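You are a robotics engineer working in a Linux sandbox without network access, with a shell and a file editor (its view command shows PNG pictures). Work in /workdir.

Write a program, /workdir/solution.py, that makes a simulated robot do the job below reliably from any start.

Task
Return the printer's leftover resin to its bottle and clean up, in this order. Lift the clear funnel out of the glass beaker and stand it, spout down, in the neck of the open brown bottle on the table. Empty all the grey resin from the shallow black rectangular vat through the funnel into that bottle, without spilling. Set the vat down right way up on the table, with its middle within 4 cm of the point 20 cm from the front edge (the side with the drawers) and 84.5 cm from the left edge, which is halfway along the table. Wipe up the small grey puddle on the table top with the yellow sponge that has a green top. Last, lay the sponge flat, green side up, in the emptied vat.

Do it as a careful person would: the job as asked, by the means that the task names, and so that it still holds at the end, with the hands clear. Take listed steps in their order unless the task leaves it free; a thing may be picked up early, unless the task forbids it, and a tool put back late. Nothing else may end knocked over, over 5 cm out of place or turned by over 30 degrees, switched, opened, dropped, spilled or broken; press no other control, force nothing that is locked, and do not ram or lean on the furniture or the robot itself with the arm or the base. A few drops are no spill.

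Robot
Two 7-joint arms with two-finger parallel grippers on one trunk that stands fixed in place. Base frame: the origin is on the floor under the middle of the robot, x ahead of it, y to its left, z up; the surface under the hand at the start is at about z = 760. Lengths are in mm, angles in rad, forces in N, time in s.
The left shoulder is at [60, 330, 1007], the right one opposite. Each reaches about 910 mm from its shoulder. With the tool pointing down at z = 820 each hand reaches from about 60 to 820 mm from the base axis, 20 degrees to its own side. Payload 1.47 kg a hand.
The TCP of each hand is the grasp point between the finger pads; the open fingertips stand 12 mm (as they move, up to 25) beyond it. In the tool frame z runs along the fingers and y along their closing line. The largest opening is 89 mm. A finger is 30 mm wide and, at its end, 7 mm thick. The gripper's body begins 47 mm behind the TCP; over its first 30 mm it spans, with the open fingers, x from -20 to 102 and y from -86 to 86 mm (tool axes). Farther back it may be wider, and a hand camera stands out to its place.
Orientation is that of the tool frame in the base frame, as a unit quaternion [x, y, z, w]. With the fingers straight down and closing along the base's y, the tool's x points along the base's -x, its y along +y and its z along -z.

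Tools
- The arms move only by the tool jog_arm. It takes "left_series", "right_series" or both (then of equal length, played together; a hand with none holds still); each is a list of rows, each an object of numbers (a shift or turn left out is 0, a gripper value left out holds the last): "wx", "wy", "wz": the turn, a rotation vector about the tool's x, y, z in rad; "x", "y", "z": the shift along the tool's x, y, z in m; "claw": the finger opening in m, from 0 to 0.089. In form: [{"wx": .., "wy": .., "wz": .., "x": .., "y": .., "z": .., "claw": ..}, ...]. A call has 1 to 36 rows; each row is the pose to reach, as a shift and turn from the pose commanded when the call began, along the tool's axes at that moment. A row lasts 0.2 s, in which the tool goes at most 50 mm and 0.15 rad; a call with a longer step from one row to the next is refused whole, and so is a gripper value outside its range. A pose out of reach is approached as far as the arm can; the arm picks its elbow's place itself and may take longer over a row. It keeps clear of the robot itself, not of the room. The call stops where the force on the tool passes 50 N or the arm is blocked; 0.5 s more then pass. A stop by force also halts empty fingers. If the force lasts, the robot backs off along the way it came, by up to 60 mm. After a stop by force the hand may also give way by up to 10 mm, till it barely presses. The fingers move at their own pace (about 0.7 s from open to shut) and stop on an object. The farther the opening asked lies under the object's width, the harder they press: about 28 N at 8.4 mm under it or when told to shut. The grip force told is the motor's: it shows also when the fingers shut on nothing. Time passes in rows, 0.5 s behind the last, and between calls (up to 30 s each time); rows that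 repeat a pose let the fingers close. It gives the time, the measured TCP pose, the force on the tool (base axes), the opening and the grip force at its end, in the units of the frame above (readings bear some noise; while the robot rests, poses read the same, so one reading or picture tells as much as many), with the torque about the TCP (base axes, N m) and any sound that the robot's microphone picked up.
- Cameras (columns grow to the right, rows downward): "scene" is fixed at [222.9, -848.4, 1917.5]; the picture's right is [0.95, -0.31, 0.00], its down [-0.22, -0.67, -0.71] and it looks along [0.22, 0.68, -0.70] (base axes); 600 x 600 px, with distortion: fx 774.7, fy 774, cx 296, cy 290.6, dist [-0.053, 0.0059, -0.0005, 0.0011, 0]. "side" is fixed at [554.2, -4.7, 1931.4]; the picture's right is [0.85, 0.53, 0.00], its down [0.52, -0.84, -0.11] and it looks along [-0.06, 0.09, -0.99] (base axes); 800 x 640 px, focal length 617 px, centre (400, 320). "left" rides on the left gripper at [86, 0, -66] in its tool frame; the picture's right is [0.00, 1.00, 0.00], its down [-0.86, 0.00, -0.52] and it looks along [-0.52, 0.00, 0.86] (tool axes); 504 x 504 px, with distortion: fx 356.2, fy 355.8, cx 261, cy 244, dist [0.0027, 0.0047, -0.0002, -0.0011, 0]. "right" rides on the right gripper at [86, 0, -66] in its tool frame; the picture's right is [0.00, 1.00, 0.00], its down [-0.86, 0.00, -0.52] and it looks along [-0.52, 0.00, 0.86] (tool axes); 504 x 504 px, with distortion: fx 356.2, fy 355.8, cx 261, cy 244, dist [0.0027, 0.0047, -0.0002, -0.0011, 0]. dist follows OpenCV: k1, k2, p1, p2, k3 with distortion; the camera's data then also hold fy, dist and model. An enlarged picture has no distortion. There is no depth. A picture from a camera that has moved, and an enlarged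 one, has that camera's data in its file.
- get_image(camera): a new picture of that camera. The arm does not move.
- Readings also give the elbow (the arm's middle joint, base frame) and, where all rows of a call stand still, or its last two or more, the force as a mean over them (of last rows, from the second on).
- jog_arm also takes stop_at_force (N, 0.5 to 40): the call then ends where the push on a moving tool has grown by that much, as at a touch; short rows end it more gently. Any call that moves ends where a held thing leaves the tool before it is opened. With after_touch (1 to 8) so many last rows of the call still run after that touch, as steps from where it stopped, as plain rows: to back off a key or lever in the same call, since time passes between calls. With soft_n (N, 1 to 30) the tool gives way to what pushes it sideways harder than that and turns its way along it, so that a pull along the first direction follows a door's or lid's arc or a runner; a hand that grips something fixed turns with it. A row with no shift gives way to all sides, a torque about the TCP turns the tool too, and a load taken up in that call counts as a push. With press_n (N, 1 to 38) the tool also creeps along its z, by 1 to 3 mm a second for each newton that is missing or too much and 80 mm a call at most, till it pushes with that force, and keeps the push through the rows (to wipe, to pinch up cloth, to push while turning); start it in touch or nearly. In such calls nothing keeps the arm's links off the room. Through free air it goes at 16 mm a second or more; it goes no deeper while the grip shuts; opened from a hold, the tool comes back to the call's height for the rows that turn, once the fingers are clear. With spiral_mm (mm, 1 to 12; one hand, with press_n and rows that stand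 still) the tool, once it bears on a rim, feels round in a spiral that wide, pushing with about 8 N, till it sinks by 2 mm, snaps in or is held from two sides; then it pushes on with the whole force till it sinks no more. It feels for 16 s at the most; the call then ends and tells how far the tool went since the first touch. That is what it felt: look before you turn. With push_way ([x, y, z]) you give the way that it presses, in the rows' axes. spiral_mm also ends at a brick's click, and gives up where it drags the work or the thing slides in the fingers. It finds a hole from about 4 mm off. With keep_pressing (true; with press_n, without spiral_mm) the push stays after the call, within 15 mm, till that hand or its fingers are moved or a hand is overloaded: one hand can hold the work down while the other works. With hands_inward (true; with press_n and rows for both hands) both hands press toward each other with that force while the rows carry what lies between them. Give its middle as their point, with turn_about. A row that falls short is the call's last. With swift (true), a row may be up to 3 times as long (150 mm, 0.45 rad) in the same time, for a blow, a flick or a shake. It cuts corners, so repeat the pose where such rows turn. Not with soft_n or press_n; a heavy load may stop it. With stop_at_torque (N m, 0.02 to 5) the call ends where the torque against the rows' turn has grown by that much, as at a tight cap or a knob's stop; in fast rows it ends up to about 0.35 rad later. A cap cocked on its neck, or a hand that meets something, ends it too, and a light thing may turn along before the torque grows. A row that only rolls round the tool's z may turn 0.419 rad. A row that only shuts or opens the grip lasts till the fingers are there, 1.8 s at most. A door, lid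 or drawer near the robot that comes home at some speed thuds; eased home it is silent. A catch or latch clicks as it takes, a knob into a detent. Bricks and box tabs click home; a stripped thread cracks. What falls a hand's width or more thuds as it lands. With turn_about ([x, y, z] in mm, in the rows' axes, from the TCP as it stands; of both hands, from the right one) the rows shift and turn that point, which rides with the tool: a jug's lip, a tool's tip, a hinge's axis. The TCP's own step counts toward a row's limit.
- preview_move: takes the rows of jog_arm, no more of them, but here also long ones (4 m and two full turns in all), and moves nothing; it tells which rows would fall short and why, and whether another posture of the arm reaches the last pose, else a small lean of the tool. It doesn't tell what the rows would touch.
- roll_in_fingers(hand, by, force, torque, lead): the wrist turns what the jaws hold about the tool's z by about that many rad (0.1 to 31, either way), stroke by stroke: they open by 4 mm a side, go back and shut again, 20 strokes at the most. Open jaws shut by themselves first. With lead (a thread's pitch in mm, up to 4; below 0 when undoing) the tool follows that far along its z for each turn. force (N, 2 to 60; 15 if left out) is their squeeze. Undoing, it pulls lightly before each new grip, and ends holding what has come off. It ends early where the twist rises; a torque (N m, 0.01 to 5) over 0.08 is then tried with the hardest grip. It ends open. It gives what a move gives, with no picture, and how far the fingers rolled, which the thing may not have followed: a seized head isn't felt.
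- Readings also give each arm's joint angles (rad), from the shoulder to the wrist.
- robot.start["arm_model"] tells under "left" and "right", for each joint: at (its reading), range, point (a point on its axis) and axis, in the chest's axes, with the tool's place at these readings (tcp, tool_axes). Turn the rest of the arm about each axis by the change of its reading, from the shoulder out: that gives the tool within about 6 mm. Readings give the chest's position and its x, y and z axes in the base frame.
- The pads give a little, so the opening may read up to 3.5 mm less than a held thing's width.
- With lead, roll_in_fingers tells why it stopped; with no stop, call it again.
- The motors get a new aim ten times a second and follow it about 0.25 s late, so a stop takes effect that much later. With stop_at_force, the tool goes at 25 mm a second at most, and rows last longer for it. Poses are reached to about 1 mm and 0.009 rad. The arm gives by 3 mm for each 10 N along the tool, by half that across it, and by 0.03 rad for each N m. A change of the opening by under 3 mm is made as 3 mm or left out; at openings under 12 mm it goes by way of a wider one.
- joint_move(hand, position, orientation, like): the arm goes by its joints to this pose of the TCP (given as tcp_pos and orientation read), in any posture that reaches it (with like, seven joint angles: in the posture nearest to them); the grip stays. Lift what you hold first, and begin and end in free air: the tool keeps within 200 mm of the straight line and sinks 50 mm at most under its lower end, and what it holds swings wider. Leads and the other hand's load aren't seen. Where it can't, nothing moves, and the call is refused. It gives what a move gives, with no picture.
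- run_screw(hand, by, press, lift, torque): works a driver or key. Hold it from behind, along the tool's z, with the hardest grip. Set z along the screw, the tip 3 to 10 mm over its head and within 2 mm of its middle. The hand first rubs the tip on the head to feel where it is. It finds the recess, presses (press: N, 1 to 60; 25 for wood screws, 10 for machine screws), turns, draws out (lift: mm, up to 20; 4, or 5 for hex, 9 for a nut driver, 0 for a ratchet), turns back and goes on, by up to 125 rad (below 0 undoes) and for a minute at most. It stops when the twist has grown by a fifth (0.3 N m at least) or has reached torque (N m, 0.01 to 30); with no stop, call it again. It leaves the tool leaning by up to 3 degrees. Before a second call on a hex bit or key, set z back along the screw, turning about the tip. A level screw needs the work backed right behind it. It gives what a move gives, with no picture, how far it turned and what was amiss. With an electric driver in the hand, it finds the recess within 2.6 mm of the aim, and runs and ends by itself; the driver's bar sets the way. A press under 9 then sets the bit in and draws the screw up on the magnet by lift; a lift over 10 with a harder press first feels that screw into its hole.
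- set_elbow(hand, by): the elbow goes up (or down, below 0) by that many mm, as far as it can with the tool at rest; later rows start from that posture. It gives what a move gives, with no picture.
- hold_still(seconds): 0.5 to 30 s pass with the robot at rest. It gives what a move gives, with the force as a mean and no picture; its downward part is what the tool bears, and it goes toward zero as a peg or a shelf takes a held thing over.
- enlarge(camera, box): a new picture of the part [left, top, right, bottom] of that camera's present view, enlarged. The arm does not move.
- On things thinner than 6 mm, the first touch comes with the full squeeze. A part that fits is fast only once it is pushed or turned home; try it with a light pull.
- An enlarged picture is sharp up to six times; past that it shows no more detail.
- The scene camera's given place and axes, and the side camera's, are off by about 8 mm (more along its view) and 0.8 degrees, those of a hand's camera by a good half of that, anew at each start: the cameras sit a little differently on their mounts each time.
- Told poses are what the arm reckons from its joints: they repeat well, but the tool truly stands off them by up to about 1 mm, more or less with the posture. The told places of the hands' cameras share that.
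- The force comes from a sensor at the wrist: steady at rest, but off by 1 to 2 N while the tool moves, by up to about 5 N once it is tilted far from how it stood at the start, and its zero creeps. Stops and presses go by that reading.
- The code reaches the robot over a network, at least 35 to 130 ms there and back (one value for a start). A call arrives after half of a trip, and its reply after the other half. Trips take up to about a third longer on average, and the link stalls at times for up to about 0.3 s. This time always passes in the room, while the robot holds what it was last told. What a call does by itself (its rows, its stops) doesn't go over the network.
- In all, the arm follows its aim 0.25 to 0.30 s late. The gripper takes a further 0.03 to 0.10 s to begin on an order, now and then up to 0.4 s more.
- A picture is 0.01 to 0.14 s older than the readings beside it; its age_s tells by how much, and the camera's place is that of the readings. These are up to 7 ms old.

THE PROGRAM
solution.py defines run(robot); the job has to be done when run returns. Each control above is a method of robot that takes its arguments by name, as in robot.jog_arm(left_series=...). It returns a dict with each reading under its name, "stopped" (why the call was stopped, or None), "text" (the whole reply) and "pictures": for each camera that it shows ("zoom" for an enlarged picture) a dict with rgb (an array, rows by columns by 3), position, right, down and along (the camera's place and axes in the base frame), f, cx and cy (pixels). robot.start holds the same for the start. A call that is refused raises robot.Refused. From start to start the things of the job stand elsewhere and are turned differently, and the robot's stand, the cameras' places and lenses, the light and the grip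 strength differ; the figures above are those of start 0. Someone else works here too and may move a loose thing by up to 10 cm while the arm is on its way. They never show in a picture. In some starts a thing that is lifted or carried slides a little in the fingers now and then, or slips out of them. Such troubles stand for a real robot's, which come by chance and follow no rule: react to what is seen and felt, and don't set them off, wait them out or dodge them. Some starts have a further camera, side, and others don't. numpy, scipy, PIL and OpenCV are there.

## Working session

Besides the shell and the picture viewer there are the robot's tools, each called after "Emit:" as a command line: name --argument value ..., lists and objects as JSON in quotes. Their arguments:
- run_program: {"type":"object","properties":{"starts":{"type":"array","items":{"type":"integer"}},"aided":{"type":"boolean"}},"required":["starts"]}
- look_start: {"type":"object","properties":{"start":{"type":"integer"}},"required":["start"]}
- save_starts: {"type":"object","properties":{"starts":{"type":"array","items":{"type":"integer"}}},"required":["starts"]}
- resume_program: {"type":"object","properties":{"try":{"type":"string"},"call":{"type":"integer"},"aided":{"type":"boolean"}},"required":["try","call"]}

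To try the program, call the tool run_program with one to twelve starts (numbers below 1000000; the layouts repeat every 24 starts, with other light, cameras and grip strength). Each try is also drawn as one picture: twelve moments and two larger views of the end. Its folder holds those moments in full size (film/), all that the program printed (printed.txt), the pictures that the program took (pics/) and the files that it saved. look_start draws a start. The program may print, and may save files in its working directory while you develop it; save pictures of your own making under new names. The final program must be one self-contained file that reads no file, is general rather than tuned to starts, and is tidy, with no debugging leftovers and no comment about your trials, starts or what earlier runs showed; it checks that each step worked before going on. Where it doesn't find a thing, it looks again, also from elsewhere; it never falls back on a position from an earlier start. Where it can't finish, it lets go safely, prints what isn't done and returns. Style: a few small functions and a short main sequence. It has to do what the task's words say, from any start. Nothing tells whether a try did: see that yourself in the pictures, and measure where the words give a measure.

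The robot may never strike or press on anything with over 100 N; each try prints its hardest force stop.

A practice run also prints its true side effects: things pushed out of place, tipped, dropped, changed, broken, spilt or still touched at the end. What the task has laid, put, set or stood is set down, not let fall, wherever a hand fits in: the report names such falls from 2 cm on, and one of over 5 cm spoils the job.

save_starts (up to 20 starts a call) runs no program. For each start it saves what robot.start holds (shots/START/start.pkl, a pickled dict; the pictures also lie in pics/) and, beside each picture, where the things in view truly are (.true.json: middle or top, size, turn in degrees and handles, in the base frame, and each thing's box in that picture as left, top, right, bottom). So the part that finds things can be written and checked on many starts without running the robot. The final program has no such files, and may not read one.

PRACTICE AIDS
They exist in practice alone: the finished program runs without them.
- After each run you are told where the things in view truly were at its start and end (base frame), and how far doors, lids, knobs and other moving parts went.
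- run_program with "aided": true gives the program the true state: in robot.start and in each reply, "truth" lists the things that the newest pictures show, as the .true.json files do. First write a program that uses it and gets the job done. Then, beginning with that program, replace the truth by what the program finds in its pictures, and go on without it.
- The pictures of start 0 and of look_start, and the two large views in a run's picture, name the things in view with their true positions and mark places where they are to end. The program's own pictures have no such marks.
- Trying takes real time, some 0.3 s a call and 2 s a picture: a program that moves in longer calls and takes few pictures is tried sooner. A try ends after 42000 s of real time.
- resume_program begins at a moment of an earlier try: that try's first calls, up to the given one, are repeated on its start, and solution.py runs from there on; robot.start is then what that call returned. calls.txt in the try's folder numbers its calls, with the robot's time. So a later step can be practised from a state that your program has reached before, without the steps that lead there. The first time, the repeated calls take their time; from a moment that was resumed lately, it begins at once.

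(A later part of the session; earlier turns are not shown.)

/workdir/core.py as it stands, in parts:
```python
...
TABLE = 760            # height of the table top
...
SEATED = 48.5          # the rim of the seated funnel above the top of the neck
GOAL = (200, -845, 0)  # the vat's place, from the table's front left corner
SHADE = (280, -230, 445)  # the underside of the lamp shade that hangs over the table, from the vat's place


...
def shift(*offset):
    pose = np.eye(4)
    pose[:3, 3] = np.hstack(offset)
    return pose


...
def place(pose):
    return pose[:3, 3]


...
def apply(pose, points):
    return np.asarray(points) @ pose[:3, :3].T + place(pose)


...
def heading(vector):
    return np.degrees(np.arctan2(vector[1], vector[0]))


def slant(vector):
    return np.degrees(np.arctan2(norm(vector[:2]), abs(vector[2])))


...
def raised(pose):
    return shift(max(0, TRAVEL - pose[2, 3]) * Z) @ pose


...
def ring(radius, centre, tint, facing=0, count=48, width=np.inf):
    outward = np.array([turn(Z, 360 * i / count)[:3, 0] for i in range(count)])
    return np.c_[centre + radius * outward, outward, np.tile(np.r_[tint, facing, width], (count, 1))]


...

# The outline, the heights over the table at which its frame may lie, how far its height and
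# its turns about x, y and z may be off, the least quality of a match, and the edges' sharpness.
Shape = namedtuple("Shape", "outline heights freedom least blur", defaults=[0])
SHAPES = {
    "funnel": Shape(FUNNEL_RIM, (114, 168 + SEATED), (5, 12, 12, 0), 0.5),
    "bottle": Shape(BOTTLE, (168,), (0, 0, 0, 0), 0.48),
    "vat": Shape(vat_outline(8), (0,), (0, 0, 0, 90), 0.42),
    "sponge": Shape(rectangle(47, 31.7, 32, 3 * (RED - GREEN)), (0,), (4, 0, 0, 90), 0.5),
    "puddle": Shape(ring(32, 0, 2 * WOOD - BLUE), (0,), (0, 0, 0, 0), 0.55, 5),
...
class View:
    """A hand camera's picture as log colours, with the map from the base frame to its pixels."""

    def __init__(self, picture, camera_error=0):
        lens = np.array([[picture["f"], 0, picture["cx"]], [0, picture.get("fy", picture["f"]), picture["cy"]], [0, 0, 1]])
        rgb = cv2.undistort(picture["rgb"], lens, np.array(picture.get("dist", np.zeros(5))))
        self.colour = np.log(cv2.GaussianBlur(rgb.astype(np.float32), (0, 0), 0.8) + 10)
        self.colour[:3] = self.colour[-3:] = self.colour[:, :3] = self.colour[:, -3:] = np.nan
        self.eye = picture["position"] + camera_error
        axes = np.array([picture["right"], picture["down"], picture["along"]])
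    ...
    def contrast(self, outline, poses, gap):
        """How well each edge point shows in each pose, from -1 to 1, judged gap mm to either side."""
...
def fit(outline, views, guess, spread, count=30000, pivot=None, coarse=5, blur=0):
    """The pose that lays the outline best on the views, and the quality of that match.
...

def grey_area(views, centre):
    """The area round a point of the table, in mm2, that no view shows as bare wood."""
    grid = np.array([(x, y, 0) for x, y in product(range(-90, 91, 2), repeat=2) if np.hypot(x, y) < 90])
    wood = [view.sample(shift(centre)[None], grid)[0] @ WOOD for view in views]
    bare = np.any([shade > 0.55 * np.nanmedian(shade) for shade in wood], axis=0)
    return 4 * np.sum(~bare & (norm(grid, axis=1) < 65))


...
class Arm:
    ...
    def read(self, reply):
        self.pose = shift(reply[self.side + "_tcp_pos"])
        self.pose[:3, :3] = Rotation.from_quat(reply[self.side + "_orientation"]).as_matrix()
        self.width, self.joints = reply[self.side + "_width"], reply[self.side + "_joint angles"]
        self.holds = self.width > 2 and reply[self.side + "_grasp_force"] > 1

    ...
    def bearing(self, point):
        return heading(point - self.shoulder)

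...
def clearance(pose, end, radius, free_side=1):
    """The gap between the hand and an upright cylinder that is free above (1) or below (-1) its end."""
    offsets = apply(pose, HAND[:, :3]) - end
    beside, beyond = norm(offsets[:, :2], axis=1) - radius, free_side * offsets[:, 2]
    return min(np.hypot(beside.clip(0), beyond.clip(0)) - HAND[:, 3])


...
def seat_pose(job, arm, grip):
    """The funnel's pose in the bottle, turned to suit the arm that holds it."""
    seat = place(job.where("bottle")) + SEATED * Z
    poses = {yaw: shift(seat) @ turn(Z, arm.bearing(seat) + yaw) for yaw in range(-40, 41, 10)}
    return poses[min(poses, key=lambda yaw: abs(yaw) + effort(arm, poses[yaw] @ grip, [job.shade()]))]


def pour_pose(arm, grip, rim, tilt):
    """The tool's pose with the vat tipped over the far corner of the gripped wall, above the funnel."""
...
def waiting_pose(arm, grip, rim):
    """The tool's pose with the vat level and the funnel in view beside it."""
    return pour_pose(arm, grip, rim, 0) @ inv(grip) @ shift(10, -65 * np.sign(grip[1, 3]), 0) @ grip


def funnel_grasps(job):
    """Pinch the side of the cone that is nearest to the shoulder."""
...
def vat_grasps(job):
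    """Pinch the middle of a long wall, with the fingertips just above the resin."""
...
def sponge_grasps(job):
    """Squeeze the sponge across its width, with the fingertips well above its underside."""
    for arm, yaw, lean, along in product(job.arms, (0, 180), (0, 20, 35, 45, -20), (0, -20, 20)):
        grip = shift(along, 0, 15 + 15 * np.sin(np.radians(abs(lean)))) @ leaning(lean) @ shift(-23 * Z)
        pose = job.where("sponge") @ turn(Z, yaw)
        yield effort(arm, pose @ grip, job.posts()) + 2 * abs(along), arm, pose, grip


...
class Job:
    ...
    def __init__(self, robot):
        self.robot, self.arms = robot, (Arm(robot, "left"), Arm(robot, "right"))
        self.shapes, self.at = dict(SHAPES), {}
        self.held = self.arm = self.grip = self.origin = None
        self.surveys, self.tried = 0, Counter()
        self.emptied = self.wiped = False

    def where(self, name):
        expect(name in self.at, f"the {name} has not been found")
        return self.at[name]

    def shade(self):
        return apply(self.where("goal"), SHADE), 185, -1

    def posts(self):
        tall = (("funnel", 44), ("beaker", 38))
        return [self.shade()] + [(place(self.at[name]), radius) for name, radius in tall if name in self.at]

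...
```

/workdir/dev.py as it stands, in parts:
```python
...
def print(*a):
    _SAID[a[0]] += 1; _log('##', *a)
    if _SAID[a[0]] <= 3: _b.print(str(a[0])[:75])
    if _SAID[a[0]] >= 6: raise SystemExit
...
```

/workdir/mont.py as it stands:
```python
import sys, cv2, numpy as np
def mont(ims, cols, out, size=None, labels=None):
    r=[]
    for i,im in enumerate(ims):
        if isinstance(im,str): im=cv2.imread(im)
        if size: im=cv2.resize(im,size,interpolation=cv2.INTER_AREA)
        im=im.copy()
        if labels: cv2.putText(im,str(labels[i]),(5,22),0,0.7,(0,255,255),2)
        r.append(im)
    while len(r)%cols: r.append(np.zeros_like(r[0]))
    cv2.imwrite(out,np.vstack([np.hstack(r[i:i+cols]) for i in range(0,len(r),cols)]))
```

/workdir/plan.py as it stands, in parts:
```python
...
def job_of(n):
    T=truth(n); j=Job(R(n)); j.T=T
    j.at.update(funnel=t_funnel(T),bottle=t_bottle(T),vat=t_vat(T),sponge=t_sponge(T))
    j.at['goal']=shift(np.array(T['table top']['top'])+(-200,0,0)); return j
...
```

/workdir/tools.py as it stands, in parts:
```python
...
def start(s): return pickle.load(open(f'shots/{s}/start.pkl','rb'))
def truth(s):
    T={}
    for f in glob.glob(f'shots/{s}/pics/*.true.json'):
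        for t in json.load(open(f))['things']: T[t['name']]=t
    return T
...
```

View /workdir/v/a.png

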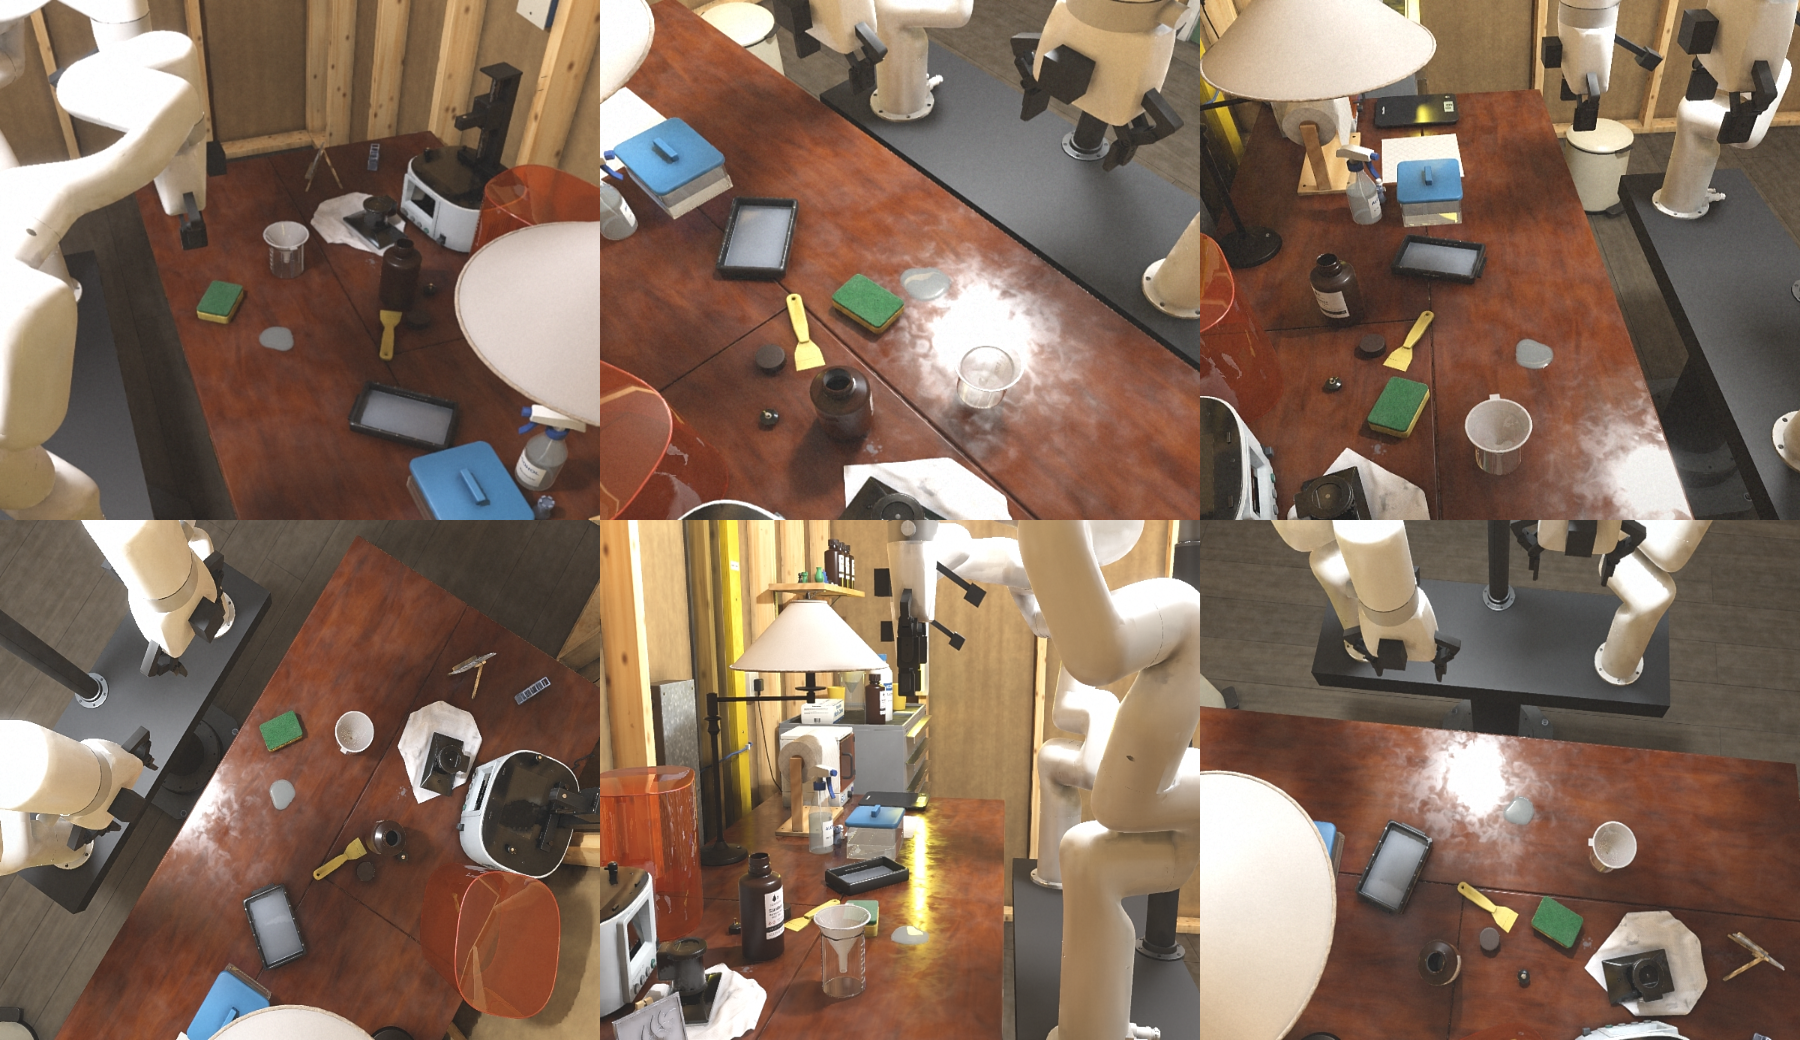

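```bash
cd /workdir && cat > lamp3.py <<'E'
from core import *
from tools import start,truth
import os,time,sys
from multiprocessing import Pool
np.set_printoptions(precision=0,suppress=True)
def mk(down,tint,count=240):
    ol=ring(185,0,tint,count=count); ol[:,5]=-down; ol[:,3:6]/=np.hypot(1,down); return ol
CFG={'a':(mk(0,-3*BLUE),12,5),'b':(mk(1,-3*BLUE),12,5),'c':(mk(1,-3*BLUE),20,10),'d':(mk(1,-1.5*BLUE),20,10),'e':(mk(0,-1.5*BLUE),20,10)}
def one(n):
    T=np.array(truth(n)['table top']['top']); t=np.array([T[0]+80,T[1]-230,1208])
    P=start(n)['pictures']; out='%2d'%n
    for cams in (('scene','side'),('scene',)):
        views=[View(P[c]) for c in cams if c in P]
        for k,(ol,co,bl) in CFG.items():
            F,q=fit(ol,views,shift(700,-350,1208),(300,350,0,0,0,0),8000,coarse=co,blur=bl)
            out+=' %s%4.0f/%.2f'%(k,norm(place(F)-t),q)
        out+=' |'
    return out
if __name__=='__main__':
    with Pool(4) as p:
        for o in p.imap(one,range(40)): print(o,flush=True)
E
nproc; time OMP_NUM_THREADS=1 python lamp3.py
```

```text
2
 0 a  26/0.92 b  27/0.71 c  28/0.80 d  27/0.73 e  27/0.85 | a  26/0.92 b  27/0.71 c  28/0.80 d  28/0.73 e  27/0.85 |
 1 a  24/0.60 b  21/0.50 c   3/0.98 d   2/0.92 e   4/0.96 | a  24/0.60 b  22/0.51 c  14/0.59 d  15/0.50 e  20/0.56 |
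 2 a   1/0.95 b   2/0.95 c   4/0.96 d   2/0.90 e   2/0.90 | a   5/0.84 b   3/0.82 c  26/0.91 d  27/0.77 e  26/0.79 |
 3 a   8/0.99 b   2/0.99 c  10/0.97 d   3/0.94 e   8/0.90 | a  31/0.99 b  26/0.81 c  23/0.82 d  23/0.73 e  27/0.91 |
 4 a   7/0.91 b   6/0.91 c  10/0.99 d  10/0.91 e  12/0.95 | a 388/0.42 b 384/0.43 c 379/0.54 d 385/0.38 e 392/0.40 |
 5 a   7/0.97 b   7/0.83 c   5/0.85 d   3/0.74 e   2/0.86 | a   9/0.97 b   8/0.84 c  22/0.83 d   6/0.82 e  12/0.90 |
 6 a   6/0.82 b  14/0.64 c  16/0.70 d  17/0.61 e   6/0.84 | a  10/0.82 b  10/0.58 c  21/0.64 d  15/0.58 e  11/0.83 |
 7 a  13/0.91 b  13/0.87 c  15/0.92 d  13/0.80 e  15/0.78 | a  15/0.91 b  14/0.84 c 361/0.44 d  25/0.77 e  13/0.75 |
 8 a  23/1.00 b   7/0.66 c   7/0.60 d  18/0.67 e  19/0.92 | a  23/1.00 b  34/0.75 c  16/0.78 d  36/0.70 e  24/0.93 |
 9 a  12/0.94 b   9/0.93 c  16/0.99 d  15/0.95 e   8/0.95 | a  12/0.95 b  16/0.94 c  20/0.95 d  18/0.82 e  12/0.87 |
10 a  25/0.45 b   6/0.63 c   5/0.58 d   4/0.49 e  28/0.42 | a  25/0.45 b  32/0.35 c  13/0.43 d  10/0.37 e  27/0.41 |
11 a  14/0.98 b  13/0.62 c  20/0.76 d  18/0.69 e  17/0.93 | a  20/0.98 b  26/0.72 c  33/0.73 d  30/0.70 e  20/0.93 |
12 a   6/0.83 b   6/0.83 c  11/0.83 d   9/0.74 e  10/0.77 | a  15/0.85 b  14/0.77 c  17/0.84 d  17/0.74 e  17/0.79 |
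13 a   4/0.84 b   5/0.81 c   7/0.86 d   9/0.83 e   5/0.90 | a   7/0.72 b   5/0.59 c   3/0.58 d   8/0.50 e  12/0.75 |
14 a  15/0.98 b  14/0.98 c   7/0.97 d   9/0.92 e   6/0.93 | a  14/0.98 b  14/0.98 c  11/0.96 d  11/0.93 e  14/0.93 |
15 a  30/0.74 b  36/0.59 c  42/0.60 d  41/0.55 e  28/0.69 | a  30/0.74 b  36/0.59 c  42/0.60 d  38/0.56 e  29/0.71 |
16 a   5/0.85 b   3/0.86 c   5/0.79 d   5/0.68 e   7/0.75 | a  18/0.86 b   7/0.62 c   8/0.71 d   0/0.56 e  26/0.80 |
17 a  39/0.34 b   8/0.69 c 255/0.37 d  40/0.46 e  15/0.65 | a  39/0.34 b 350/0.27 c 256/0.38 d 256/0.31 e 131/0.35 |
18 a  14/0.92 b  18/0.92 c  17/0.90 d  15/0.82 e  17/0.81 | a  21/1.00 b  18/0.97 c  22/0.97 d  21/0.87 e  25/0.95 |
19 a   5/0.94 b   6/0.96 c   9/0.99 d   9/0.92 e   3/0.86 | a   7/0.96 b   1/0.82 c  22/0.86 d  19/0.73 e   4/0.80 |
20 a  23/0.94 b  36/0.71 c  49/0.80 d  44/0.65 e  19/0.79 | a  23/0.94 b  36/0.71 c  49/0.80 d  44/0.65 e  19/0.79 |
21 a   4/0.75 b   6/0.86 c  12/0.96 d   7/0.89 e   3/0.88 | a  11/0.80 b   4/0.62 c  10/0.65 d   7/0.55 e  13/0.72 |
22 a  12/0.77 b  16/0.84 c  15/0.83 d  14/0.74 e  12/0.73 | a  20/0.91 b  16/0.84 c  15/0.84 d  15/0.75 e  24/0.81 |
23 a  48/0.57 b  48/0.37 c 383/0.41 d  67/0.35 e  47/0.53 | a  48/0.57 b  48/0.37 c 384/0.41 d  67/0.35 e  47/0.53 |
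24 a   3/0.95 b   5/0.86 c   8/0.89 d   8/0.82 e   5/0.90 | a   3/0.46 b   4/0.41 c  18/0.46 d  24/0.40 e   7/0.43 |
25 a  12/0.68 b  13/0.50 c   3/0.85 d   2/0.80 e   6/0.86 | a  13/0.68 b  13/0.50 c  18/0.44 d  19/0.42 e  15/0.61 |
26 a   3/0.78 b   4/0.83 c   4/0.95 d   7/0.88 e   7/0.83 | a   9/0.94 b  12/0.92 c  14/0.93 d  10/0.86 e  11/0.84 |
27 a  13/0.69 b  12/0.65 c   8/0.60 d  12/0.49 e  16/0.52 | a 334/0.37 b  10/0.47 c 108/0.71 d 116/0.55 e 315/0.32 |
28 a  14/0.80 b   8/0.57 c  10/0.61 d   9/0.54 e  16/0.85 | a  14/0.80 b  11/0.58 c  20/0.64 d  17/0.57 e  16/0.84 |
29 a  18/0.96 b  14/0.70 c  10/0.77 d  10/0.69 e  13/0.93 | a  21/0.96 b  26/0.72 c  34/0.75 d  32/0.73 e  22/0.93 |
30 a  11/0.98 b   8/0.99 c   7/0.97 d   5/0.93 e   5/0.94 | a  10/0.99 b   8/0.99 c   6/0.98 d   6/0.93 e   7/0.94 |
31 a 203/0.43 b 153/0.34 c 295/0.51 d 293/0.39 e 197/0.51 | a 279/0.51 b  36/0.85 c 232/0.51 d  15/0.83 e 274/0.52 |
32 a  34/0.70 b  27/0.48 c  22/0.43 d  21/0.38 e  27/0.63 | a  34/0.70 b  34/0.44 c  51/0.54 d  50/0.46 e  30/0.62 |
33 a  20/0.87 b  10/0.86 c   6/0.86 d  17/0.65 e   4/0.79 | a  21/0.87 b  18/0.69 c  25/0.75 d  20/0.67 e  16/0.84 |
34 a   8/0.99 b  10/0.98 c  10/0.99 d  10/0.94 e   6/0.94 | a  13/0.88 b  15/0.71 c  21/0.70 d  21/0.66 e  17/0.78 |
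35 a   2/0.96 b   2/0.96 c   2/0.97 d   1/0.91 e   5/0.93 | a   6/0.93 b   7/0.92 c   9/0.96 d  12/0.91 e   4/0.95 |
36 a  22/0.99 b  28/0.97 c  26/0.98 d  26/0.92 e  20/0.94 | a  28/0.98 b  28/0.97 c  26/0.98 d  26/0.93 e  22/0.95 |
37 a  16/0.80 b   2/0.93 c  10/0.95 d  10/0.91 e  10/0.95 | a  22/0.85 b  26/0.60 c  33/0.65 d  30/0.53 e  21/0.79 |
38 a  15/0.94 b  14/0.89 c   5/0.86 d   5/0.76 e   6/0.81 | a  12/0.91 b  15/0.89 c  23/0.89 d  19/0.81 e  16/0.82 |
39 a   5/0.89 b   8/0.76 c  13/0.72 d   5/0.61 e   4/0.91 | a   6/0.92 b  11/0.71 c  18/0.73 d  15/0.69 e   8/0.91 |
real	2m14.825s
user	4m18.486s
sys	0m7.580s
```

```bash
cd /workdir && cat > plan2.py <<'E'
import core
from core import *
from plan import job_of
def plan(n,off,bias):
    j=job_of(n); true=j.shade()
    j.shade=lambda:(true[0]+off,185,-1)
    c,arm,pose,grip=min(funnel_grasps(j),key=lambda g:g[0]); S=seat_pose(j,arm,grip); out='F%s y%3.0f g%3.0f'%(arm.side[0],heading(S[:3,0])-arm.bearing(place(S)),clearance(raised(S@grip),*true))
    j.at['beaker']=j.at['funnel']@shift(-19*Z); j.at['funnel']=shift(SEATED*Z)@j.at['bottle']
    G=list(vat_grasps(j))
    c,arm,pose,grip=min(G,key=lambda g:g[0]+bias*(g[1].side=='right')); P=pose@grip; rim=place(j.at['funnel'])
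    cl=min(g[0] for g in G if g[1].side=='left'); cr=min(g[0] for g in G if g[1].side=='right')
    out+=' V%s %3.0f/%4.0f L%.0f s%2d g%3.0f'%(arm.side[0],cl,cr,slant(P[:3,2]),np.sign(grip[1,3]),min(clearance(p,*true) for p in [waiting_pose(arm,grip,rim),raised(P)]+[pour_pose(arm,grip,rim,t) for t in range(0,91,15)]))
    j.at['vat']=shift(j.at['goal'][:3,3])
    c,arm,pose,grip=min(sponge_grasps(j),key=lambda g:g[0]); P=pose@grip
    out+=' S%s g%3.0f'%(arm.side[0],clearance(raised(P),*true))
    return out
for n in range(24):
    print('%2d'%n,' | '.join(plan(n,np.array(o),b) for o,b in (((0,0,0),0),((0,0,2000),0),((-30,40,0),0))))
E
python plan2.py
```

```text
 0 Fl y  0 g278 Vl  44/  69 L40 s 1 g 36 Sr g388 | Fl y  0 g278 Vl  32/  67 L30 s 1 g 24 Sr g388 | Fl y  0 g278 Vl 100/ 175 L30 s 1 g 24 Sr g388
 1 Fl y  0 g111 Vl  60/ 403 L50 s 1 g 62 Sr g102 | Fl y  0 g111 Vr  60/  60 L40 s 1 g-54 Sr g102 | Fl y  0 g111 Vl 105/1076 L50 s 1 g 62 Sl g173
 2 Fl y  0 g336 Vl  41/  98 L30 s-1 g 73 Sl g326 | Fl y  0 g336 Vl  41/  94 L30 s-1 g 73 Sl g326 | Fl y  0 g336 Vl  43/  98 L30 s-1 g 73 Sl g326
 3 Fl y  0 g335 Vl  66/ 264 L30 s 1 g 91 Sl g357 | Fl y  0 g335 Vl  66/ 224 L30 s 1 g 91 Sl g357 | Fl y  0 g335 Vl  66/ 265 L30 s 1 g 91 Sl g357
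 4 Fl y  0 g330 Vl  62/ 351 L30 s 1 g 80 Sr g254 | Fl y  0 g330 Vl  62/ 351 L30 s 1 g 80 Sr g254 | Fl y  0 g330 Vl  63/ 351 L30 s 1 g 80 Sr g254
 5 Fl y  0 g335 Vl  47/ 100 L30 s-1 g102 Sl g441 | Fl y  0 g335 Vl  47/  91 L30 s-1 g102 Sl g441 | Fl y  0 g335 Vl  47/ 101 L30 s-1 g102 Sl g441
 6 Fl y -0 g327 Vl  62/ 317 L30 s 1 g 88 Sr g355 | Fl y -0 g327 Vl  62/ 315 L30 s 1 g 88 Sr g355 | Fl y -0 g327 Vl  62/ 318 L30 s 1 g 88 Sr g355
 7 Fl y  0 g337 Vl  74/ 110 L30 s-1 g 38 Sl g167 | Fl y  0 g337 Vl  73/ 104 L30 s-1 g 38 Sl g167 | Fl y  0 g337 Vl 181/ 225 L50 s-1 g 74 Sl g167
 8 Fl y  0 g330 Vl  47/ 289 L30 s 1 g 63 Sr g415 | Fl y  0 g330 Vl  47/ 109 L30 s 1 g 63 Sr g415 | Fl y  0 g330 Vl  61/ 294 L40 s 1 g 78 Sr g415
 9 Fl y  0 g309 Vl  47/ 241 L30 s-1 g 91 Sl g467 | Fl y  0 g309 Vl  47/ 230 L30 s-1 g 91 Sl g467 | Fl y  0 g309 Vl  47/ 242 L30 s-1 g 91 Sl g467
10 Fl y  0 g278 Vl  36/  77 L30 s-1 g 45 Sl g326 | Fl y  0 g278 Vl  36/  77 L30 s-1 g 45 Sl g326 | Fl y  0 g278 Vl  57/  88 L50 s-1 g 78 Sl g326
11 Fl y -0 g327 Vl  57/ 120 L30 s-1 g100 Sl g378 | Fl y -0 g327 Vl  57/  82 L30 s-1 g100 Sl g378 | Fl y -0 g327 Vl  57/ 120 L30 s-1 g100 Sl g378
12 Fl y  0 g275 Vl  41/ 252 L30 s 1 g 38 Sr g372 | Fl y  0 g275 Vl  40/ 251 L30 s 1 g 38 Sr g372 | Fl y  0 g275 Vl  74/ 409 L50 s 1 g 73 Sr g372
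13 Fl y  0 g109 Vl 104/ 321 L50 s 1 g 78 Sl g406 | Fr y  0 g -9 Vl 104/ 196 L50 s 1 g 78 Sl g406 | Fl y  0 g109 Vl 104/ 816 L50 s 1 g 78 Sl g406
14 Fl y  0 g278 Vl  87/ 318 L40 s 1 g121 Sl g265 | Fl y  0 g278 Vl  87/ 270 L40 s 1 g121 Sl g265 | Fl y  0 g278 Vl  87/ 346 L40 s 1 g121 Sl g265
15 Fl y  0 g337 Vl  49/  84 L30 s-1 g 83 Sr g403 | Fl y  0 g337 Vl  49/  69 L30 s-1 g 83 Sr g403 | Fl y  0 g337 Vl  49/  84 L30 s-1 g 83 Sr g403
16 Fl y -0 g346 Vl  39/  74 L30 s-1 g 67 Sr g432 | Fl y -0 g346 Vl  39/  74 L30 s-1 g 67 Sr g432 | Fl y -0 g346 Vl  48/  83 L30 s-1 g 67 Sr g432
17 Fl y  0 g313 Vl  51/ 302 L30 s 1 g 86 Sr g278 | Fl y  0 g313 Vl  51/ 127 L30 s 1 g 86 Sr g278 | Fl y  0 g313 Vl  51/ 313 L30 s 1 g 86 Sr g278
18 Fl y -0 g342 Vl  60/ 267 L30 s 1 g 69 Sl g462 | Fl y -0 g342 Vl  60/ 220 L30 s 1 g 69 Sl g462 | Fl y -0 g342 Vl  70/ 271 L40 s 1 g 83 Sl g462
19 Fl y  0 g279 Vl  58/  79 L40 s-1 g 75 Sl g326 | Fl y  0 g279 Vl  58/  74 L40 s-1 g 75 Sl g326 | Fl y  0 g279 Vl  62/  91 L40 s-1 g 75 Sl g326
20 Fl y -0 g316 Vl  41/  79 L30 s-1 g136 Sl g326 | Fl y -0 g316 Vl  41/  73 L30 s-1 g136 Sl g326 | Fl y -0 g316 Vl  41/  84 L30 s-1 g136 Sl g326
21 Fl y  0 g335 Vl  46/  83 L30 s-1 g 58 Sl g326 | Fl y  0 g335 Vl  46/  70 L30 s-1 g 58 Sl g326 | Fl y  0 g335 Vl  67/ 104 L50 s-1 g 83 Sl g326
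22 Fl y  0 g321 Vl  60/ 301 L30 s 1 g108 Sl g461 | Fl y  0 g321 Vl  60/ 176 L30 s 1 g108 Sl g461 | Fl y  0 g321 Vl  60/ 308 L30 s 1 g108 Sl g461
23 Fl y  0 g316 Vl  60/ 355 L30 s 1 g 86 Sl g300 | Fl y  0 g316 Vl  60/ 350 L30 s 1 g 86 Sl g300 | Fl y  0 g316 Vl  60/ 379 L30 s 1 g 86 Sl g300
```

```bash
cd /workdir && python - <<'E'
from core import *
from tools import start,truth
np.set_printoptions(precision=0,suppress=True,linewidth=200)
ol=ring(185,0,-3*BLUE,count=240)
for n in range(40):
    s=start(n); T=np.array(truth(n)['table top']['top']); t=np.array([T[0]+80,T[1]-230,1208])
    print(n,list(s['pictures']),np.array(s['left_tcp_pos']),np.array(s['right_tcp_pos']),np.round(s['right_orientation'],2)*100,t,[int(np.isfinite(View(p).contrast(ol,shift(t)[None],5)).sum()) for p in s['pictures'].values()])
E
grep -n "look\|fit" runs/019_start1/log.txt | head -30; grep '^  [lr] ' runs/019_start1/log.txt | head -14
```

```text
0 ['scene', 'right', 'left', 'side'] [ 290.  136. 1307.] [ 308.  -88. 1260.] [  0. 100.   0.   0.] [ 762. -367. 1208.] [122, 0, 0, 52]
1 ['scene', 'right', 'left', 'side'] [ 289.  139. 1306.] [ 380.  -96. 1179.] [  0. 100.   0.   0.] [ 763. -316. 1208.] [194, 0, 0, 95]
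2 ['scene', 'right', 'left', 'side'] [ 305.  245. 1267.] [ 308.  -88. 1271.] [ -0. 100.   0.   0.] [ 712. -317. 1208.] [70, 0, 0, 76]
3 ['scene', 'right', 'left', 'side'] [ 333.  206. 1282.] [ 315.  -56. 1255.] [  0. 100.   0.   0.] [ 662. -367. 1208.] [62, 0, 0, 51]
4 ['scene', 'right', 'left', 'side'] [ 269.  174. 1297.] [ 386.  -66. 1179.] [  0. 100.  -0.   0.] [ 762. -317. 1208.] [0, 0, 0, 65]
5 ['scene', 'right', 'left', 'side'] [ 340.  195. 1225.] [ 311.  -78. 1261.] [  0. 100.   0.   0.] [ 762. -367. 1208.] [80, 0, 0, 82]
6 ['scene', 'right', 'left', 'side'] [ 315.  233. 1278.] [ 318.  -42. 1179.] [  0. 100.   0.   0.] [ 713. -316. 1208.] [93, 0, 0, 57]
7 ['scene', 'right', 'left', 'side'] [ 291.  133. 1273.] [ 380.  -95. 1178.] [  0. 100.  -0.  -0.] [ 662. -366. 1208.] [83, 0, 0, 48]
8 ['scene', 'right', 'left', 'side'] [ 335.  203. 1252.] [ 315.  -54. 1255.] [ -0. 100.   0.  -0.] [ 713. -366. 1208.] [80, 0, 0, 36]
9 ['scene', 'right', 'left', 'side'] [ 245.  206. 1301.] [ 318.  -39. 1179.] [  0. 100.   0.   0.] [ 762. -317. 1208.] [85, 0, 0, 56]
10 ['scene', 'right', 'left', 'side'] [ 297.  120. 1264.] [ 309.  -85. 1260.] [ -0. 100.   0.  -0.] [ 762. -367. 1208.] [240, 0, 0, 73]
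11 ['scene', 'right', 'left', 'side'] [ 281.  154. 1296.] [ 315.  -62. 1260.] [  0. 100.   0.   0.] [ 763. -316. 1208.] [77, 0, 0, 33]
12 ['scene', 'right', 'left', 'side'] [ 270.  173. 1301.] [ 380.  -92. 1178.] [  0. 100.   0.   0.] [ 762. -317. 1208.] [136, 0, 0, 79]
13 ['scene', 'right', 'left', 'side'] [ 371.  124. 1233.] [ 362. -148. 1214.] [  0. 100.   0.   0.] [ 762. -367. 1208.] [101, 0, 0, 86]
14 ['scene', 'right', 'left', 'side'] [ 365.  141. 1211.] [ 311.  -74. 1276.] [  0. 100.   0.   0.] [ 762. -367. 1208.] [88, 0, 0, 73]
15 ['scene', 'right', 'left', 'side'] [ 333.  205. 1204.] [ 314.  -66. 1252.] [ -0. 100.   0.   0.] [ 712. -367. 1208.] [160, 0, 0, 59]
16 ['scene', 'right', 'left', 'side'] [ 334.  204. 1247.] [ 373. -119. 1215.] [  0. 100.  -0.   0.] [ 712. -367. 1208.] [70, 0, 0, 62]
17 ['scene', 'right', 'left', 'side'] [ 292.  133. 1298.] [ 373. -121. 1179.] [  0. 100.  -0.  -0.] [ 712. -367. 1208.] [192, 0, 0, 44]
18 ['scene', 'right', 'left', 'side'] [ 347.  182. 1234.] [ 384.  -76. 1180.] [  0. 100.   0.   0.] [ 712. -367. 1208.] [26, 0, 0, 73]
19 ['scene', 'right', 'left', 'side'] [ 361.  150. 1251.] [ 366. -138. 1204.] [  0. 100.   0.   0.] [ 762. -417. 1208.] [90, 0, 0, 47]
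20 ['scene', 'right', 'left', 'side'] [ 296.  124. 1263.] [ 352. -173. 1213.] [  0. 100.   0.   0.] [ 712. -417. 1208.] [41, 0, 0, 0]
21 ['scene', 'right', 'left', 'side'] [ 270.  172. 1304.] [ 306.  -94. 1256.] [ -0. 100.   0.   0.] [ 662. -367. 1208.] [91, 0, 0, 62]
22 ['scene', 'right', 'left', 'side'] [ 305.  245. 1248.] [ 315.  -61. 1236.] [  0. 100.   0.   0.] [ 713. -316. 1208.] [79, 0, 0, 40]
23 ['scene', 'right', 'left', 'side'] [ 307.  243. 1257.] [ 318.  -37. 1179.] [  0. 100.   0.   0.] [ 713. -316. 1208.] [240, 0, 0, 58]
24 ['scene', 'right', 'left', 'side'] [ 275.  164. 1306.] [ 295. -125. 1306.] [  0. 100.   0.   0.] [ 762. -367. 1208.] [240, 13, 0, 57]
25 ['scene', 'right', 'left', 'side'] [ 275.  163. 1299.] [ 309.  -85. 1285.] [  0. 100.   0.   0.] [ 763. -316. 1208.] [130, 0, 0, 90]
26 ['scene', 'right', 'left', 'side'] [ 316.  231. 1258.] [ 377. -104. 1204.] [  0. 100.   0.  -0.] [ 712. -317. 1208.] [54, 0, 0, 69]
27 ['scene', 'right', 'left', 'side'] [ 319.  227. 1243.] [ 374. -118. 1243.] [  0. 100.   0.   0.] [ 662. -367. 1208.] [26, 5, 0, 137]
28 ['scene', 'right', 'left', 'side'] [ 340.  195. 1203.] [ 315.  -58. 1263.] [  0. 100.   0.  -0.] [ 763. -316. 1208.] [115, 0, 0, 49]
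29 ['scene', 'right', 'left', 'side'] [ 276.  163. 1289.] [ 313.  -70. 1260.] [  0. 100.   0.   0.] [ 762. -367. 1208.] [72, 0, 0, 75]
30 ['scene', 'right', 'left', 'side'] [ 304.  247. 1230.] [ 319.  -31. 1210.] [  0. 100.   0.   0.] [ 712. -317. 1208.] [81, 0, 0, 26]
31 ['scene', 'right', 'left', 'side'] [ 334.  204. 1246.] [ 380.  -92. 1179.] [  0. 100.   0.   0.] [ 662. -367. 1208.] [45, 0, 0, 240]
32 ['scene', 'right', 'left', 'side'] [ 289.  137. 1278.] [ 302. -104. 1270.] [ -0. 100.   0.  -0.] [ 712. -367. 1208.] [136, 0, 0, 14]
33 ['scene', 'right', 'left', 'side'] [ 338.  197. 1205.] [ 381.  -88. 1228.] [  0. 100.   0.   0.] [ 762. -317. 1208.] [110, 0, 0, 72]
34 ['scene', 'right', 'left', 'side'] [ 298.  118. 1294.] [ 292. -131. 1268.] [  0. 100.   0.   0.] [ 762. -367. 1208.] [81, 0, 0, 77]
35 ['scene', 'right', 'left', 'side'] [ 325.  218. 1214.] [ 387.  -56. 1256.] [  0. 100.   0.   0.] [ 762. -317. 1208.] [47, 0, 0, 76]
36 ['scene', 'right', 'left', 'side'] [ 320.  226. 1270.] [ 310.  -81. 1259.] [  0. 100.   0.   0.] [ 763. -316. 1208.] [96, 0, 0, 74]
37 ['scene', 'right', 'left', 'side'] [ 286.  144. 1294.] [ 343. -188. 1211.] [  0. 100.   0.   0.] [ 762. -367. 1208.] [117, 0, 0, 93]
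38 ['scene', 'right', 'left', 'side'] [ 297.  119. 1273.] [ 303. -103. 1260.] [  0. 100.   0.   0.] [ 763. -366. 1208.] [57, 0, 0, 46]
39 ['scene', 'right', 'left', 'side'] [ 278.  158. 1286.] [ 384.  -78. 1211.] [  0. 100.   0.   0.] [ 713. -366. 1208.] [87, 0, 0, 62]
8:look 1 survey fun[540 296 831] t0 res[ 607 -162  773] t0 gre[783 -30 844] t0 spo[684 201 776] tNone
11:look 2 survey 
14:look 3 survey 
18:look 4 survey 
21:look 5 survey 
24:    fit survey corner [283. 755. 760.] yaw0 tilt0 q0.76 d  
25:    fit survey funnel [538. 300. 872.] yaw-0 tilt0 q0.84 d  ERR [-2. -0. -2.]
26:    fit survey funnel [543. 266. 977.] yaw1 tilt13 q0.51 d  ERR [  3. -35. 103.]
27:    fit survey bottle [785. -28. 928.] yaw0 tilt0 q0.77 d  ERR [2. 2. 0.]
28:    fit survey vat [ 612. -159.  760.] yaw-17 tilt0 q0.73 d  ERR [5. 3. 0.]
29:    fit survey sponge [682. 202. 764.] yaw67 tilt0 q0.87 d  ERR [-2.  1.  4.]
30:    fit survey puddle [461. 105. 760.] yaw0 tilt0 q0.97 d  
33:look 6 approach 
34:    fit locate funnel [540. 299. 875.] yaw-4 tilt0 q0.81 d [ 2. -1.  1.] ERR [ 0. -1.  1.]
36:look 7 approach 
37:    fit locate funnel [540. 300. 875.] yaw-4 tilt1 q0.72 d [0. 1. 1.] ERR [ 0. -0.  1.]
39:look 8 approach 
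40:    fit locate funnel [541. 300. 875.] yaw-4 tilt0 q0.77 d [1. 0. 1.] ERR [ 1. -0.  1.]
44:look 9 stand_funnel fun[ 780  -34 1001] t1
45:    fit stand_funnel funnel [ 783.  -31. 1044.] yaw-23 tilt1 q0.61 d [-0. -1. -1.] ERR [ 1. -1. -0.]
46:    fit stand_funnel funnel [ 783.  -31. 1044.] yaw-26 tilt1 q0.61 d [-0. -1. -1.] ERR [ 1. -1. -0.]
47:    fit locate bottle [783. -29. 928.] yaw0 tilt0 q0.73 d [-2. -1.  0.] ERR [0. 1. 0.]
55:look 10 put fun[781 -34 933] t1
56:    fit locate funnel [782. -29. 977.] yaw-26 tilt1 q0.71 d [-1.  0.  1.] ERR [-1.  1.  1.]
58:look 11 approach 
59:    fit locate vat [ 608. -161.  760.] yaw-18 tilt0 q0.76 d [-2. -3.  0.] ERR [1. 1. 0.]
61:look 12 approach 
62:    fit locate vat [ 608. -161.  760.] yaw-18 tilt0 q0.67 d [-0.  0.  0.] ERR [1. 1. 0.]
64:look 13 approach 
65:    fit locate vat [ 608. -160.  760.] yaw-17 tilt0 q0.72 d [-1. -0.  0.] ERR [1. 2. 0.]
  l 0.0 [ 289  139 1306] w88.8 g0.0 F[0. 0. 0.] q[ 0.8 -0.3 -0.1  1.3 -0.   2.1 -2.4] 
  r 0.0 [ 380  -96 1179] w88.8 g0.0 F[0. 0. 0.] q[ 0.8 -0.2 -0.1  1.6 -0.   1.7 -2.5] 
  l 7.9 [ 270  520 1077] w88.8 g0.1 F[-0.3 -0.5 -0.1] q[-0.5 -1.  -0.1  2.6 -0.1  1.2  0.1] 
  l 9.2 [ 270  520 1077] w88.8 g0.1 F[-0.2 -0.5  0.2] q[-0.5 -1.  -0.1  2.6 -0.1  1.2  0.1] 
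  r 17.0 [ 270 -520 1078] w88.8 g0.1 F[ 0.5 -0.2 -0.6] q[-0.5 -1.  -0.1  2.6 -0.1  1.2  0.1] 
  r 18.3 [ 270 -520 1076] w88.8 g0.0 F[ 0.4 -0.3 -0.5] q[-0.5 -1.  -0.1  2.6 -0.1  1.2  0.1] 
  l 22.5 [ 501  170 1128] w88.8 g0.0 F[-0.3  0.1 -0.1] q[ 0.1 -0.6  0.2  2.5  0.3  0.4 -0.2] 
  l 25.5 [ 330  260 1150] w88.8 g0.1 F[-0.2 -0.1  0.1] q[ 0.1 -1.2  0.1  2.6  0.2  1.1 -0.2] 
  l 29.2 [ 330  560 1150] w88.8 g0.0 F[-0.6 -0.8 -0.1] q[-0.6 -0.9 -0.1  2.5 -0.1  1.   0.1] 
  l 31.9 [ 270  520 1078] w88.8 g0.1 F[-0.2 -0.3  0.1] q[-0.6 -1.  -0.1  2.6 -0.1  1.2  0.1] 
  r 36.6 [ 402   10 1128] w88.8 g0.0 F[-0.1  0.1  1. ] q[ 0.4 -0.6  0.4  2.5  0.6  0.3 -0.4] 
  r 39.6 [ 350 -170 1120] w88.8 g0.1 F[0.2 0.1 0.7] q[ 0.2 -1.2  0.2  2.7  0.4  0.8 -0.3] 
  r 73.7 [ 270 -521 1076] w88.8 g0.1 F[ 0.3  0.1 -0.6] q[-0.6 -1.  -0.1  2.6 -0.1  1.2  0.1] 
  l 77.8 [ 455  305 1068] w31.7 g0.1 F[ 0.  -0.1  0.2] q[-0.5 -0.8  0.5  2.5  0.6  0.8  1.1] 
```

```bash
cd /workdir && cp core.py core_019.py && python - <<'E'
s=open('core.py').read()
def rep(a,b,n=1):
    global s
    assert s.count(a)==n,(a,s.count(a))
    s=s.replace(a,b)
rep('SHADE = (280, -230, 445)  # the underside of the lamp shade that hangs over the table, from the vat\'s place\n','')
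rep('''def grey_area(views, centre):''','''def find_lamp(pictures):
    """The lamp shade over the table as a list of obstacles, which is empty if no fixed camera shows it."""
    views = [View(pictures[camera]) for camera in ("scene", "side") if camera in pictures]
    pose, quality = fit(LAMP_SHADE, views, shift(700, -350, TABLE + 448), (300, 350, 0, 0, 0, 0), 10000, coarse=12, blur=5)
    return [(place(pose), 185, -1)] if quality > 0.55 else []


def grey_area(views, centre):''')
rep('''

# The outline, the heights over''','''
LAMP_SHADE = ring(185, 0, -3 * BLUE, count=240)

# The outline, the heights over''')
rep('''"""A hand camera's picture as log''','''"""A camera's picture as log''')
rep('[job.shade()]','job.lamp',3)
rep('''    def shade(self):
        return apply(self.where("goal"), SHADE), 185, -1

''','')
rep('return [self.shade()] + [','return self.lamp + [')
rep('''        self.shapes, self.at = dict(SHAPES), {}
''','''        self.shapes, self.at, self.lamp = dict(SHAPES), {}, find_lamp(robot.start["pictures"])
''')
open('core.py','w').write(s)
E
cat > plan2.py <<'E'
import core
core.find_lamp=lambda p:[]
from core import *
from plan import job_of
def plan(n,off):
    j=job_of(n); true=(place(j.at['goal'])+(280,-230,448),185,-1)
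    j.lamp=[] if off is None else [(true[0]+off,185,-1)]
    G=list(funnel_grasps(j))
    c,arm,pose,grip=min(G,key=lambda g:g[0]); S=seat_pose(j,arm,grip); out='F%s %3.0f/%4.0f g%3.0f'%(arm.side[0],G[0][0],G[1][0],clearance(raised(S@grip),*true))
    j.at['beaker']=j.at['funnel']@shift(-19*Z); j.at['funnel']=shift(SEATED*Z)@j.at['bottle']
    G=list(vat_grasps(j))
    c,arm,pose,grip=min(G,key=lambda g:g[0]); P=pose@grip; rim=place(j.at['funnel'])
    cl=min(g[0] for g in G if g[1].side=='left'); cr=min(g[0] for g in G if g[1].side=='right')
    out+=' V%s %3.0f/%4.0f L%.0f g%3.0f'%(arm.side[0],cl,cr,slant(P[:3,2]),min(clearance(p,*true) for p in [waiting_pose(arm,grip,rim),raised(P)]+[pour_pose(arm,grip,rim,t) for t in range(0,91,15)]))
    j.at['vat']=shift(j.at['goal'][:3,3])
    c,arm,pose,grip=min(sponge_grasps(j),key=lambda g:g[0]); P=pose@grip
    out+=' S%s g%3.0f'%(arm.side[0],clearance(raised(P),*true))
    return out
for n in range(24):
    print('%2d'%n,' | '.join(plan(n,o) for o in ((0,0,0),None,(30,-40,0))))
E
python plan2.py
```

```text
 0 Fl 122/ 182 g279 Vl  43/  68 L40 g 37 Sr g388 | Fl 122/ 182 g279 Vl  32/  67 L30 g 27 Sr g388 | Fl 122/ 182 g279 Vl  32/  67 L30 g 27 Sr g388
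 1 Fl 122/ 205 g112 Vl  60/ 397 L50 g 63 Sr g102 | Fl 122/ 182 g112 Vr  60/  60 L40 g-54 Sr g102 | Fl 122/ 200 g112 Vl  60/ 305 L50 g 63 Sr g102
 2 Fl 122/ 182 g336 Vl  41/  98 L30 g 74 Sl g327 | Fl 122/ 182 g336 Vl  41/  94 L30 g 74 Sl g327 | Fl 122/ 182 g336 Vl  41/  98 L30 g 74 Sl g327
 3 Fl 122/ 182 g336 Vl  66/ 264 L30 g 92 Sl g358 | Fl 122/ 182 g336 Vl  66/ 224 L30 g 92 Sl g358 | Fl 122/ 182 g336 Vl  66/ 264 L30 g 92 Sl g358
 4 Fl 122/ 202 g330 Vl  62/ 351 L30 g 81 Sr g254 | Fl 122/ 202 g330 Vl  62/ 351 L30 g 81 Sr g254 | Fl 122/ 202 g330 Vl  62/ 351 L30 g 81 Sr g254
 5 Fl 122/ 182 g335 Vl  47/ 100 L30 g103 Sl g441 | Fl 122/ 182 g335 Vl  47/  91 L30 g103 Sl g441 | Fl 122/ 182 g335 Vl  47/ 100 L30 g103 Sl g441
 6 Fl 122/ 182 g327 Vl  62/ 317 L30 g 90 Sr g355 | Fl 122/ 182 g327 Vl  62/ 315 L30 g 90 Sr g355 | Fl 122/ 182 g327 Vl  62/ 315 L30 g 90 Sr g355
 7 Fl 122/ 182 g337 Vl  74/ 110 L30 g 38 Sl g168 | Fl 122/ 182 g337 Vl  73/ 104 L30 g 38 Sl g168 | Fl 122/ 182 g337 Vl  73/ 109 L30 g 38 Sl g168
 8 Fl 122/ 182 g331 Vl  47/ 289 L30 g 65 Sr g415 | Fl 122/ 182 g331 Vl  47/ 109 L30 g 65 Sr g415 | Fl 122/ 182 g331 Vl  47/ 289 L30 g 65 Sr g415
 9 Fl 122/ 642 g309 Vl  47/ 241 L30 g 92 Sl g467 | Fl 122/ 642 g309 Vl  47/ 230 L30 g 92 Sl g467 | Fl 122/ 642 g309 Vl  47/ 241 L30 g 92 Sl g467
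10 Fl 122/ 182 g279 Vl  36/  77 L30 g 47 Sl g327 | Fl 122/ 182 g279 Vl  36/  77 L30 g 47 Sl g327 | Fl 122/ 182 g279 Vl  36/  77 L30 g 47 Sl g327
11 Fl 122/ 182 g328 Vl  57/ 120 L30 g100 Sl g378 | Fl 122/ 182 g328 Vl  57/  82 L30 g100 Sl g378 | Fl 122/ 182 g328 Vl  57/ 120 L30 g100 Sl g378
12 Fl 122/ 182 g275 Vl  40/ 251 L30 g 40 Sr g372 | Fl 122/ 182 g275 Vl  40/ 251 L30 g 40 Sr g372 | Fl 122/ 182 g275 Vl  40/ 251 L30 g 40 Sr g372
13 Fl 183/ 199 g111 Vl 104/ 321 L50 g 80 Sl g406 | Fr 183/ 182 g -9 Vl 104/ 196 L50 g 80 Sl g406 | Fl 183/ 192 g111 Vl 104/ 297 L50 g 80 Sl g406
14 Fl 122/ 182 g279 Vl  87/ 318 L40 g122 Sl g266 | Fl 122/ 182 g279 Vl  87/ 270 L40 g122 Sl g266 | Fl 122/ 182 g279 Vl  87/ 306 L40 g122 Sl g266
15 Fl 122/ 182 g338 Vl  49/  84 L30 g 84 Sr g403 | Fl 122/ 182 g338 Vl  49/  69 L30 g 84 Sr g403 | Fl 122/ 182 g338 Vl  49/  83 L30 g 84 Sr g403
16 Fl 122/ 182 g346 Vl  39/  74 L30 g 69 Sr g432 | Fl 122/ 182 g346 Vl  39/  74 L30 g 69 Sr g432 | Fl 122/ 182 g346 Vl  39/  74 L30 g 69 Sr g432
17 Fl 122/ 182 g314 Vl  51/ 302 L30 g 87 Sr g278 | Fl 122/ 182 g314 Vl  51/ 127 L30 g 87 Sr g278 | Fl 122/ 182 g314 Vl  51/ 302 L30 g 87 Sr g278
18 Fl 122/ 182 g343 Vl  60/ 267 L30 g 71 Sl g462 | Fl 122/ 182 g343 Vl  60/ 220 L30 g 71 Sl g462 | Fl 122/ 182 g343 Vl  60/ 267 L30 g 71 Sl g462
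19 Fl 122/ 182 g280 Vl  58/  79 L40 g 76 Sl g327 | Fl 122/ 182 g280 Vl  58/  74 L40 g 76 Sl g327 | Fl 122/ 182 g280 Vl  58/  79 L40 g 76 Sl g327
20 Fl 122/ 182 g317 Vl  41/  79 L30 g136 Sl g327 | Fl 122/ 182 g317 Vl  41/  73 L30 g136 Sl g327 | Fl 122/ 182 g317 Vl  41/  79 L30 g136 Sl g327
21 Fl 122/ 182 g336 Vl  46/  83 L30 g 60 Sl g327 | Fl 122/ 182 g336 Vl  46/  70 L30 g 60 Sl g327 | Fl 122/ 182 g336 Vl  46/  81 L30 g 60 Sl g327
22 Fl 122/ 182 g322 Vl  60/ 301 L30 g109 Sl g461 | Fl 122/ 182 g322 Vl  60/ 176 L30 g109 Sl g461 | Fl 122/ 182 g322 Vl  60/ 177 L30 g109 Sl g461
23 Fl 122/ 200 g316 Vl  60/ 355 L30 g 87 Sl g301 | Fl 122/ 200 g316 Vl  60/ 350 L30 g 87 Sl g301 | Fl 122/ 200 g316 Vl  60/ 350 L30 g 87 Sl g301
```

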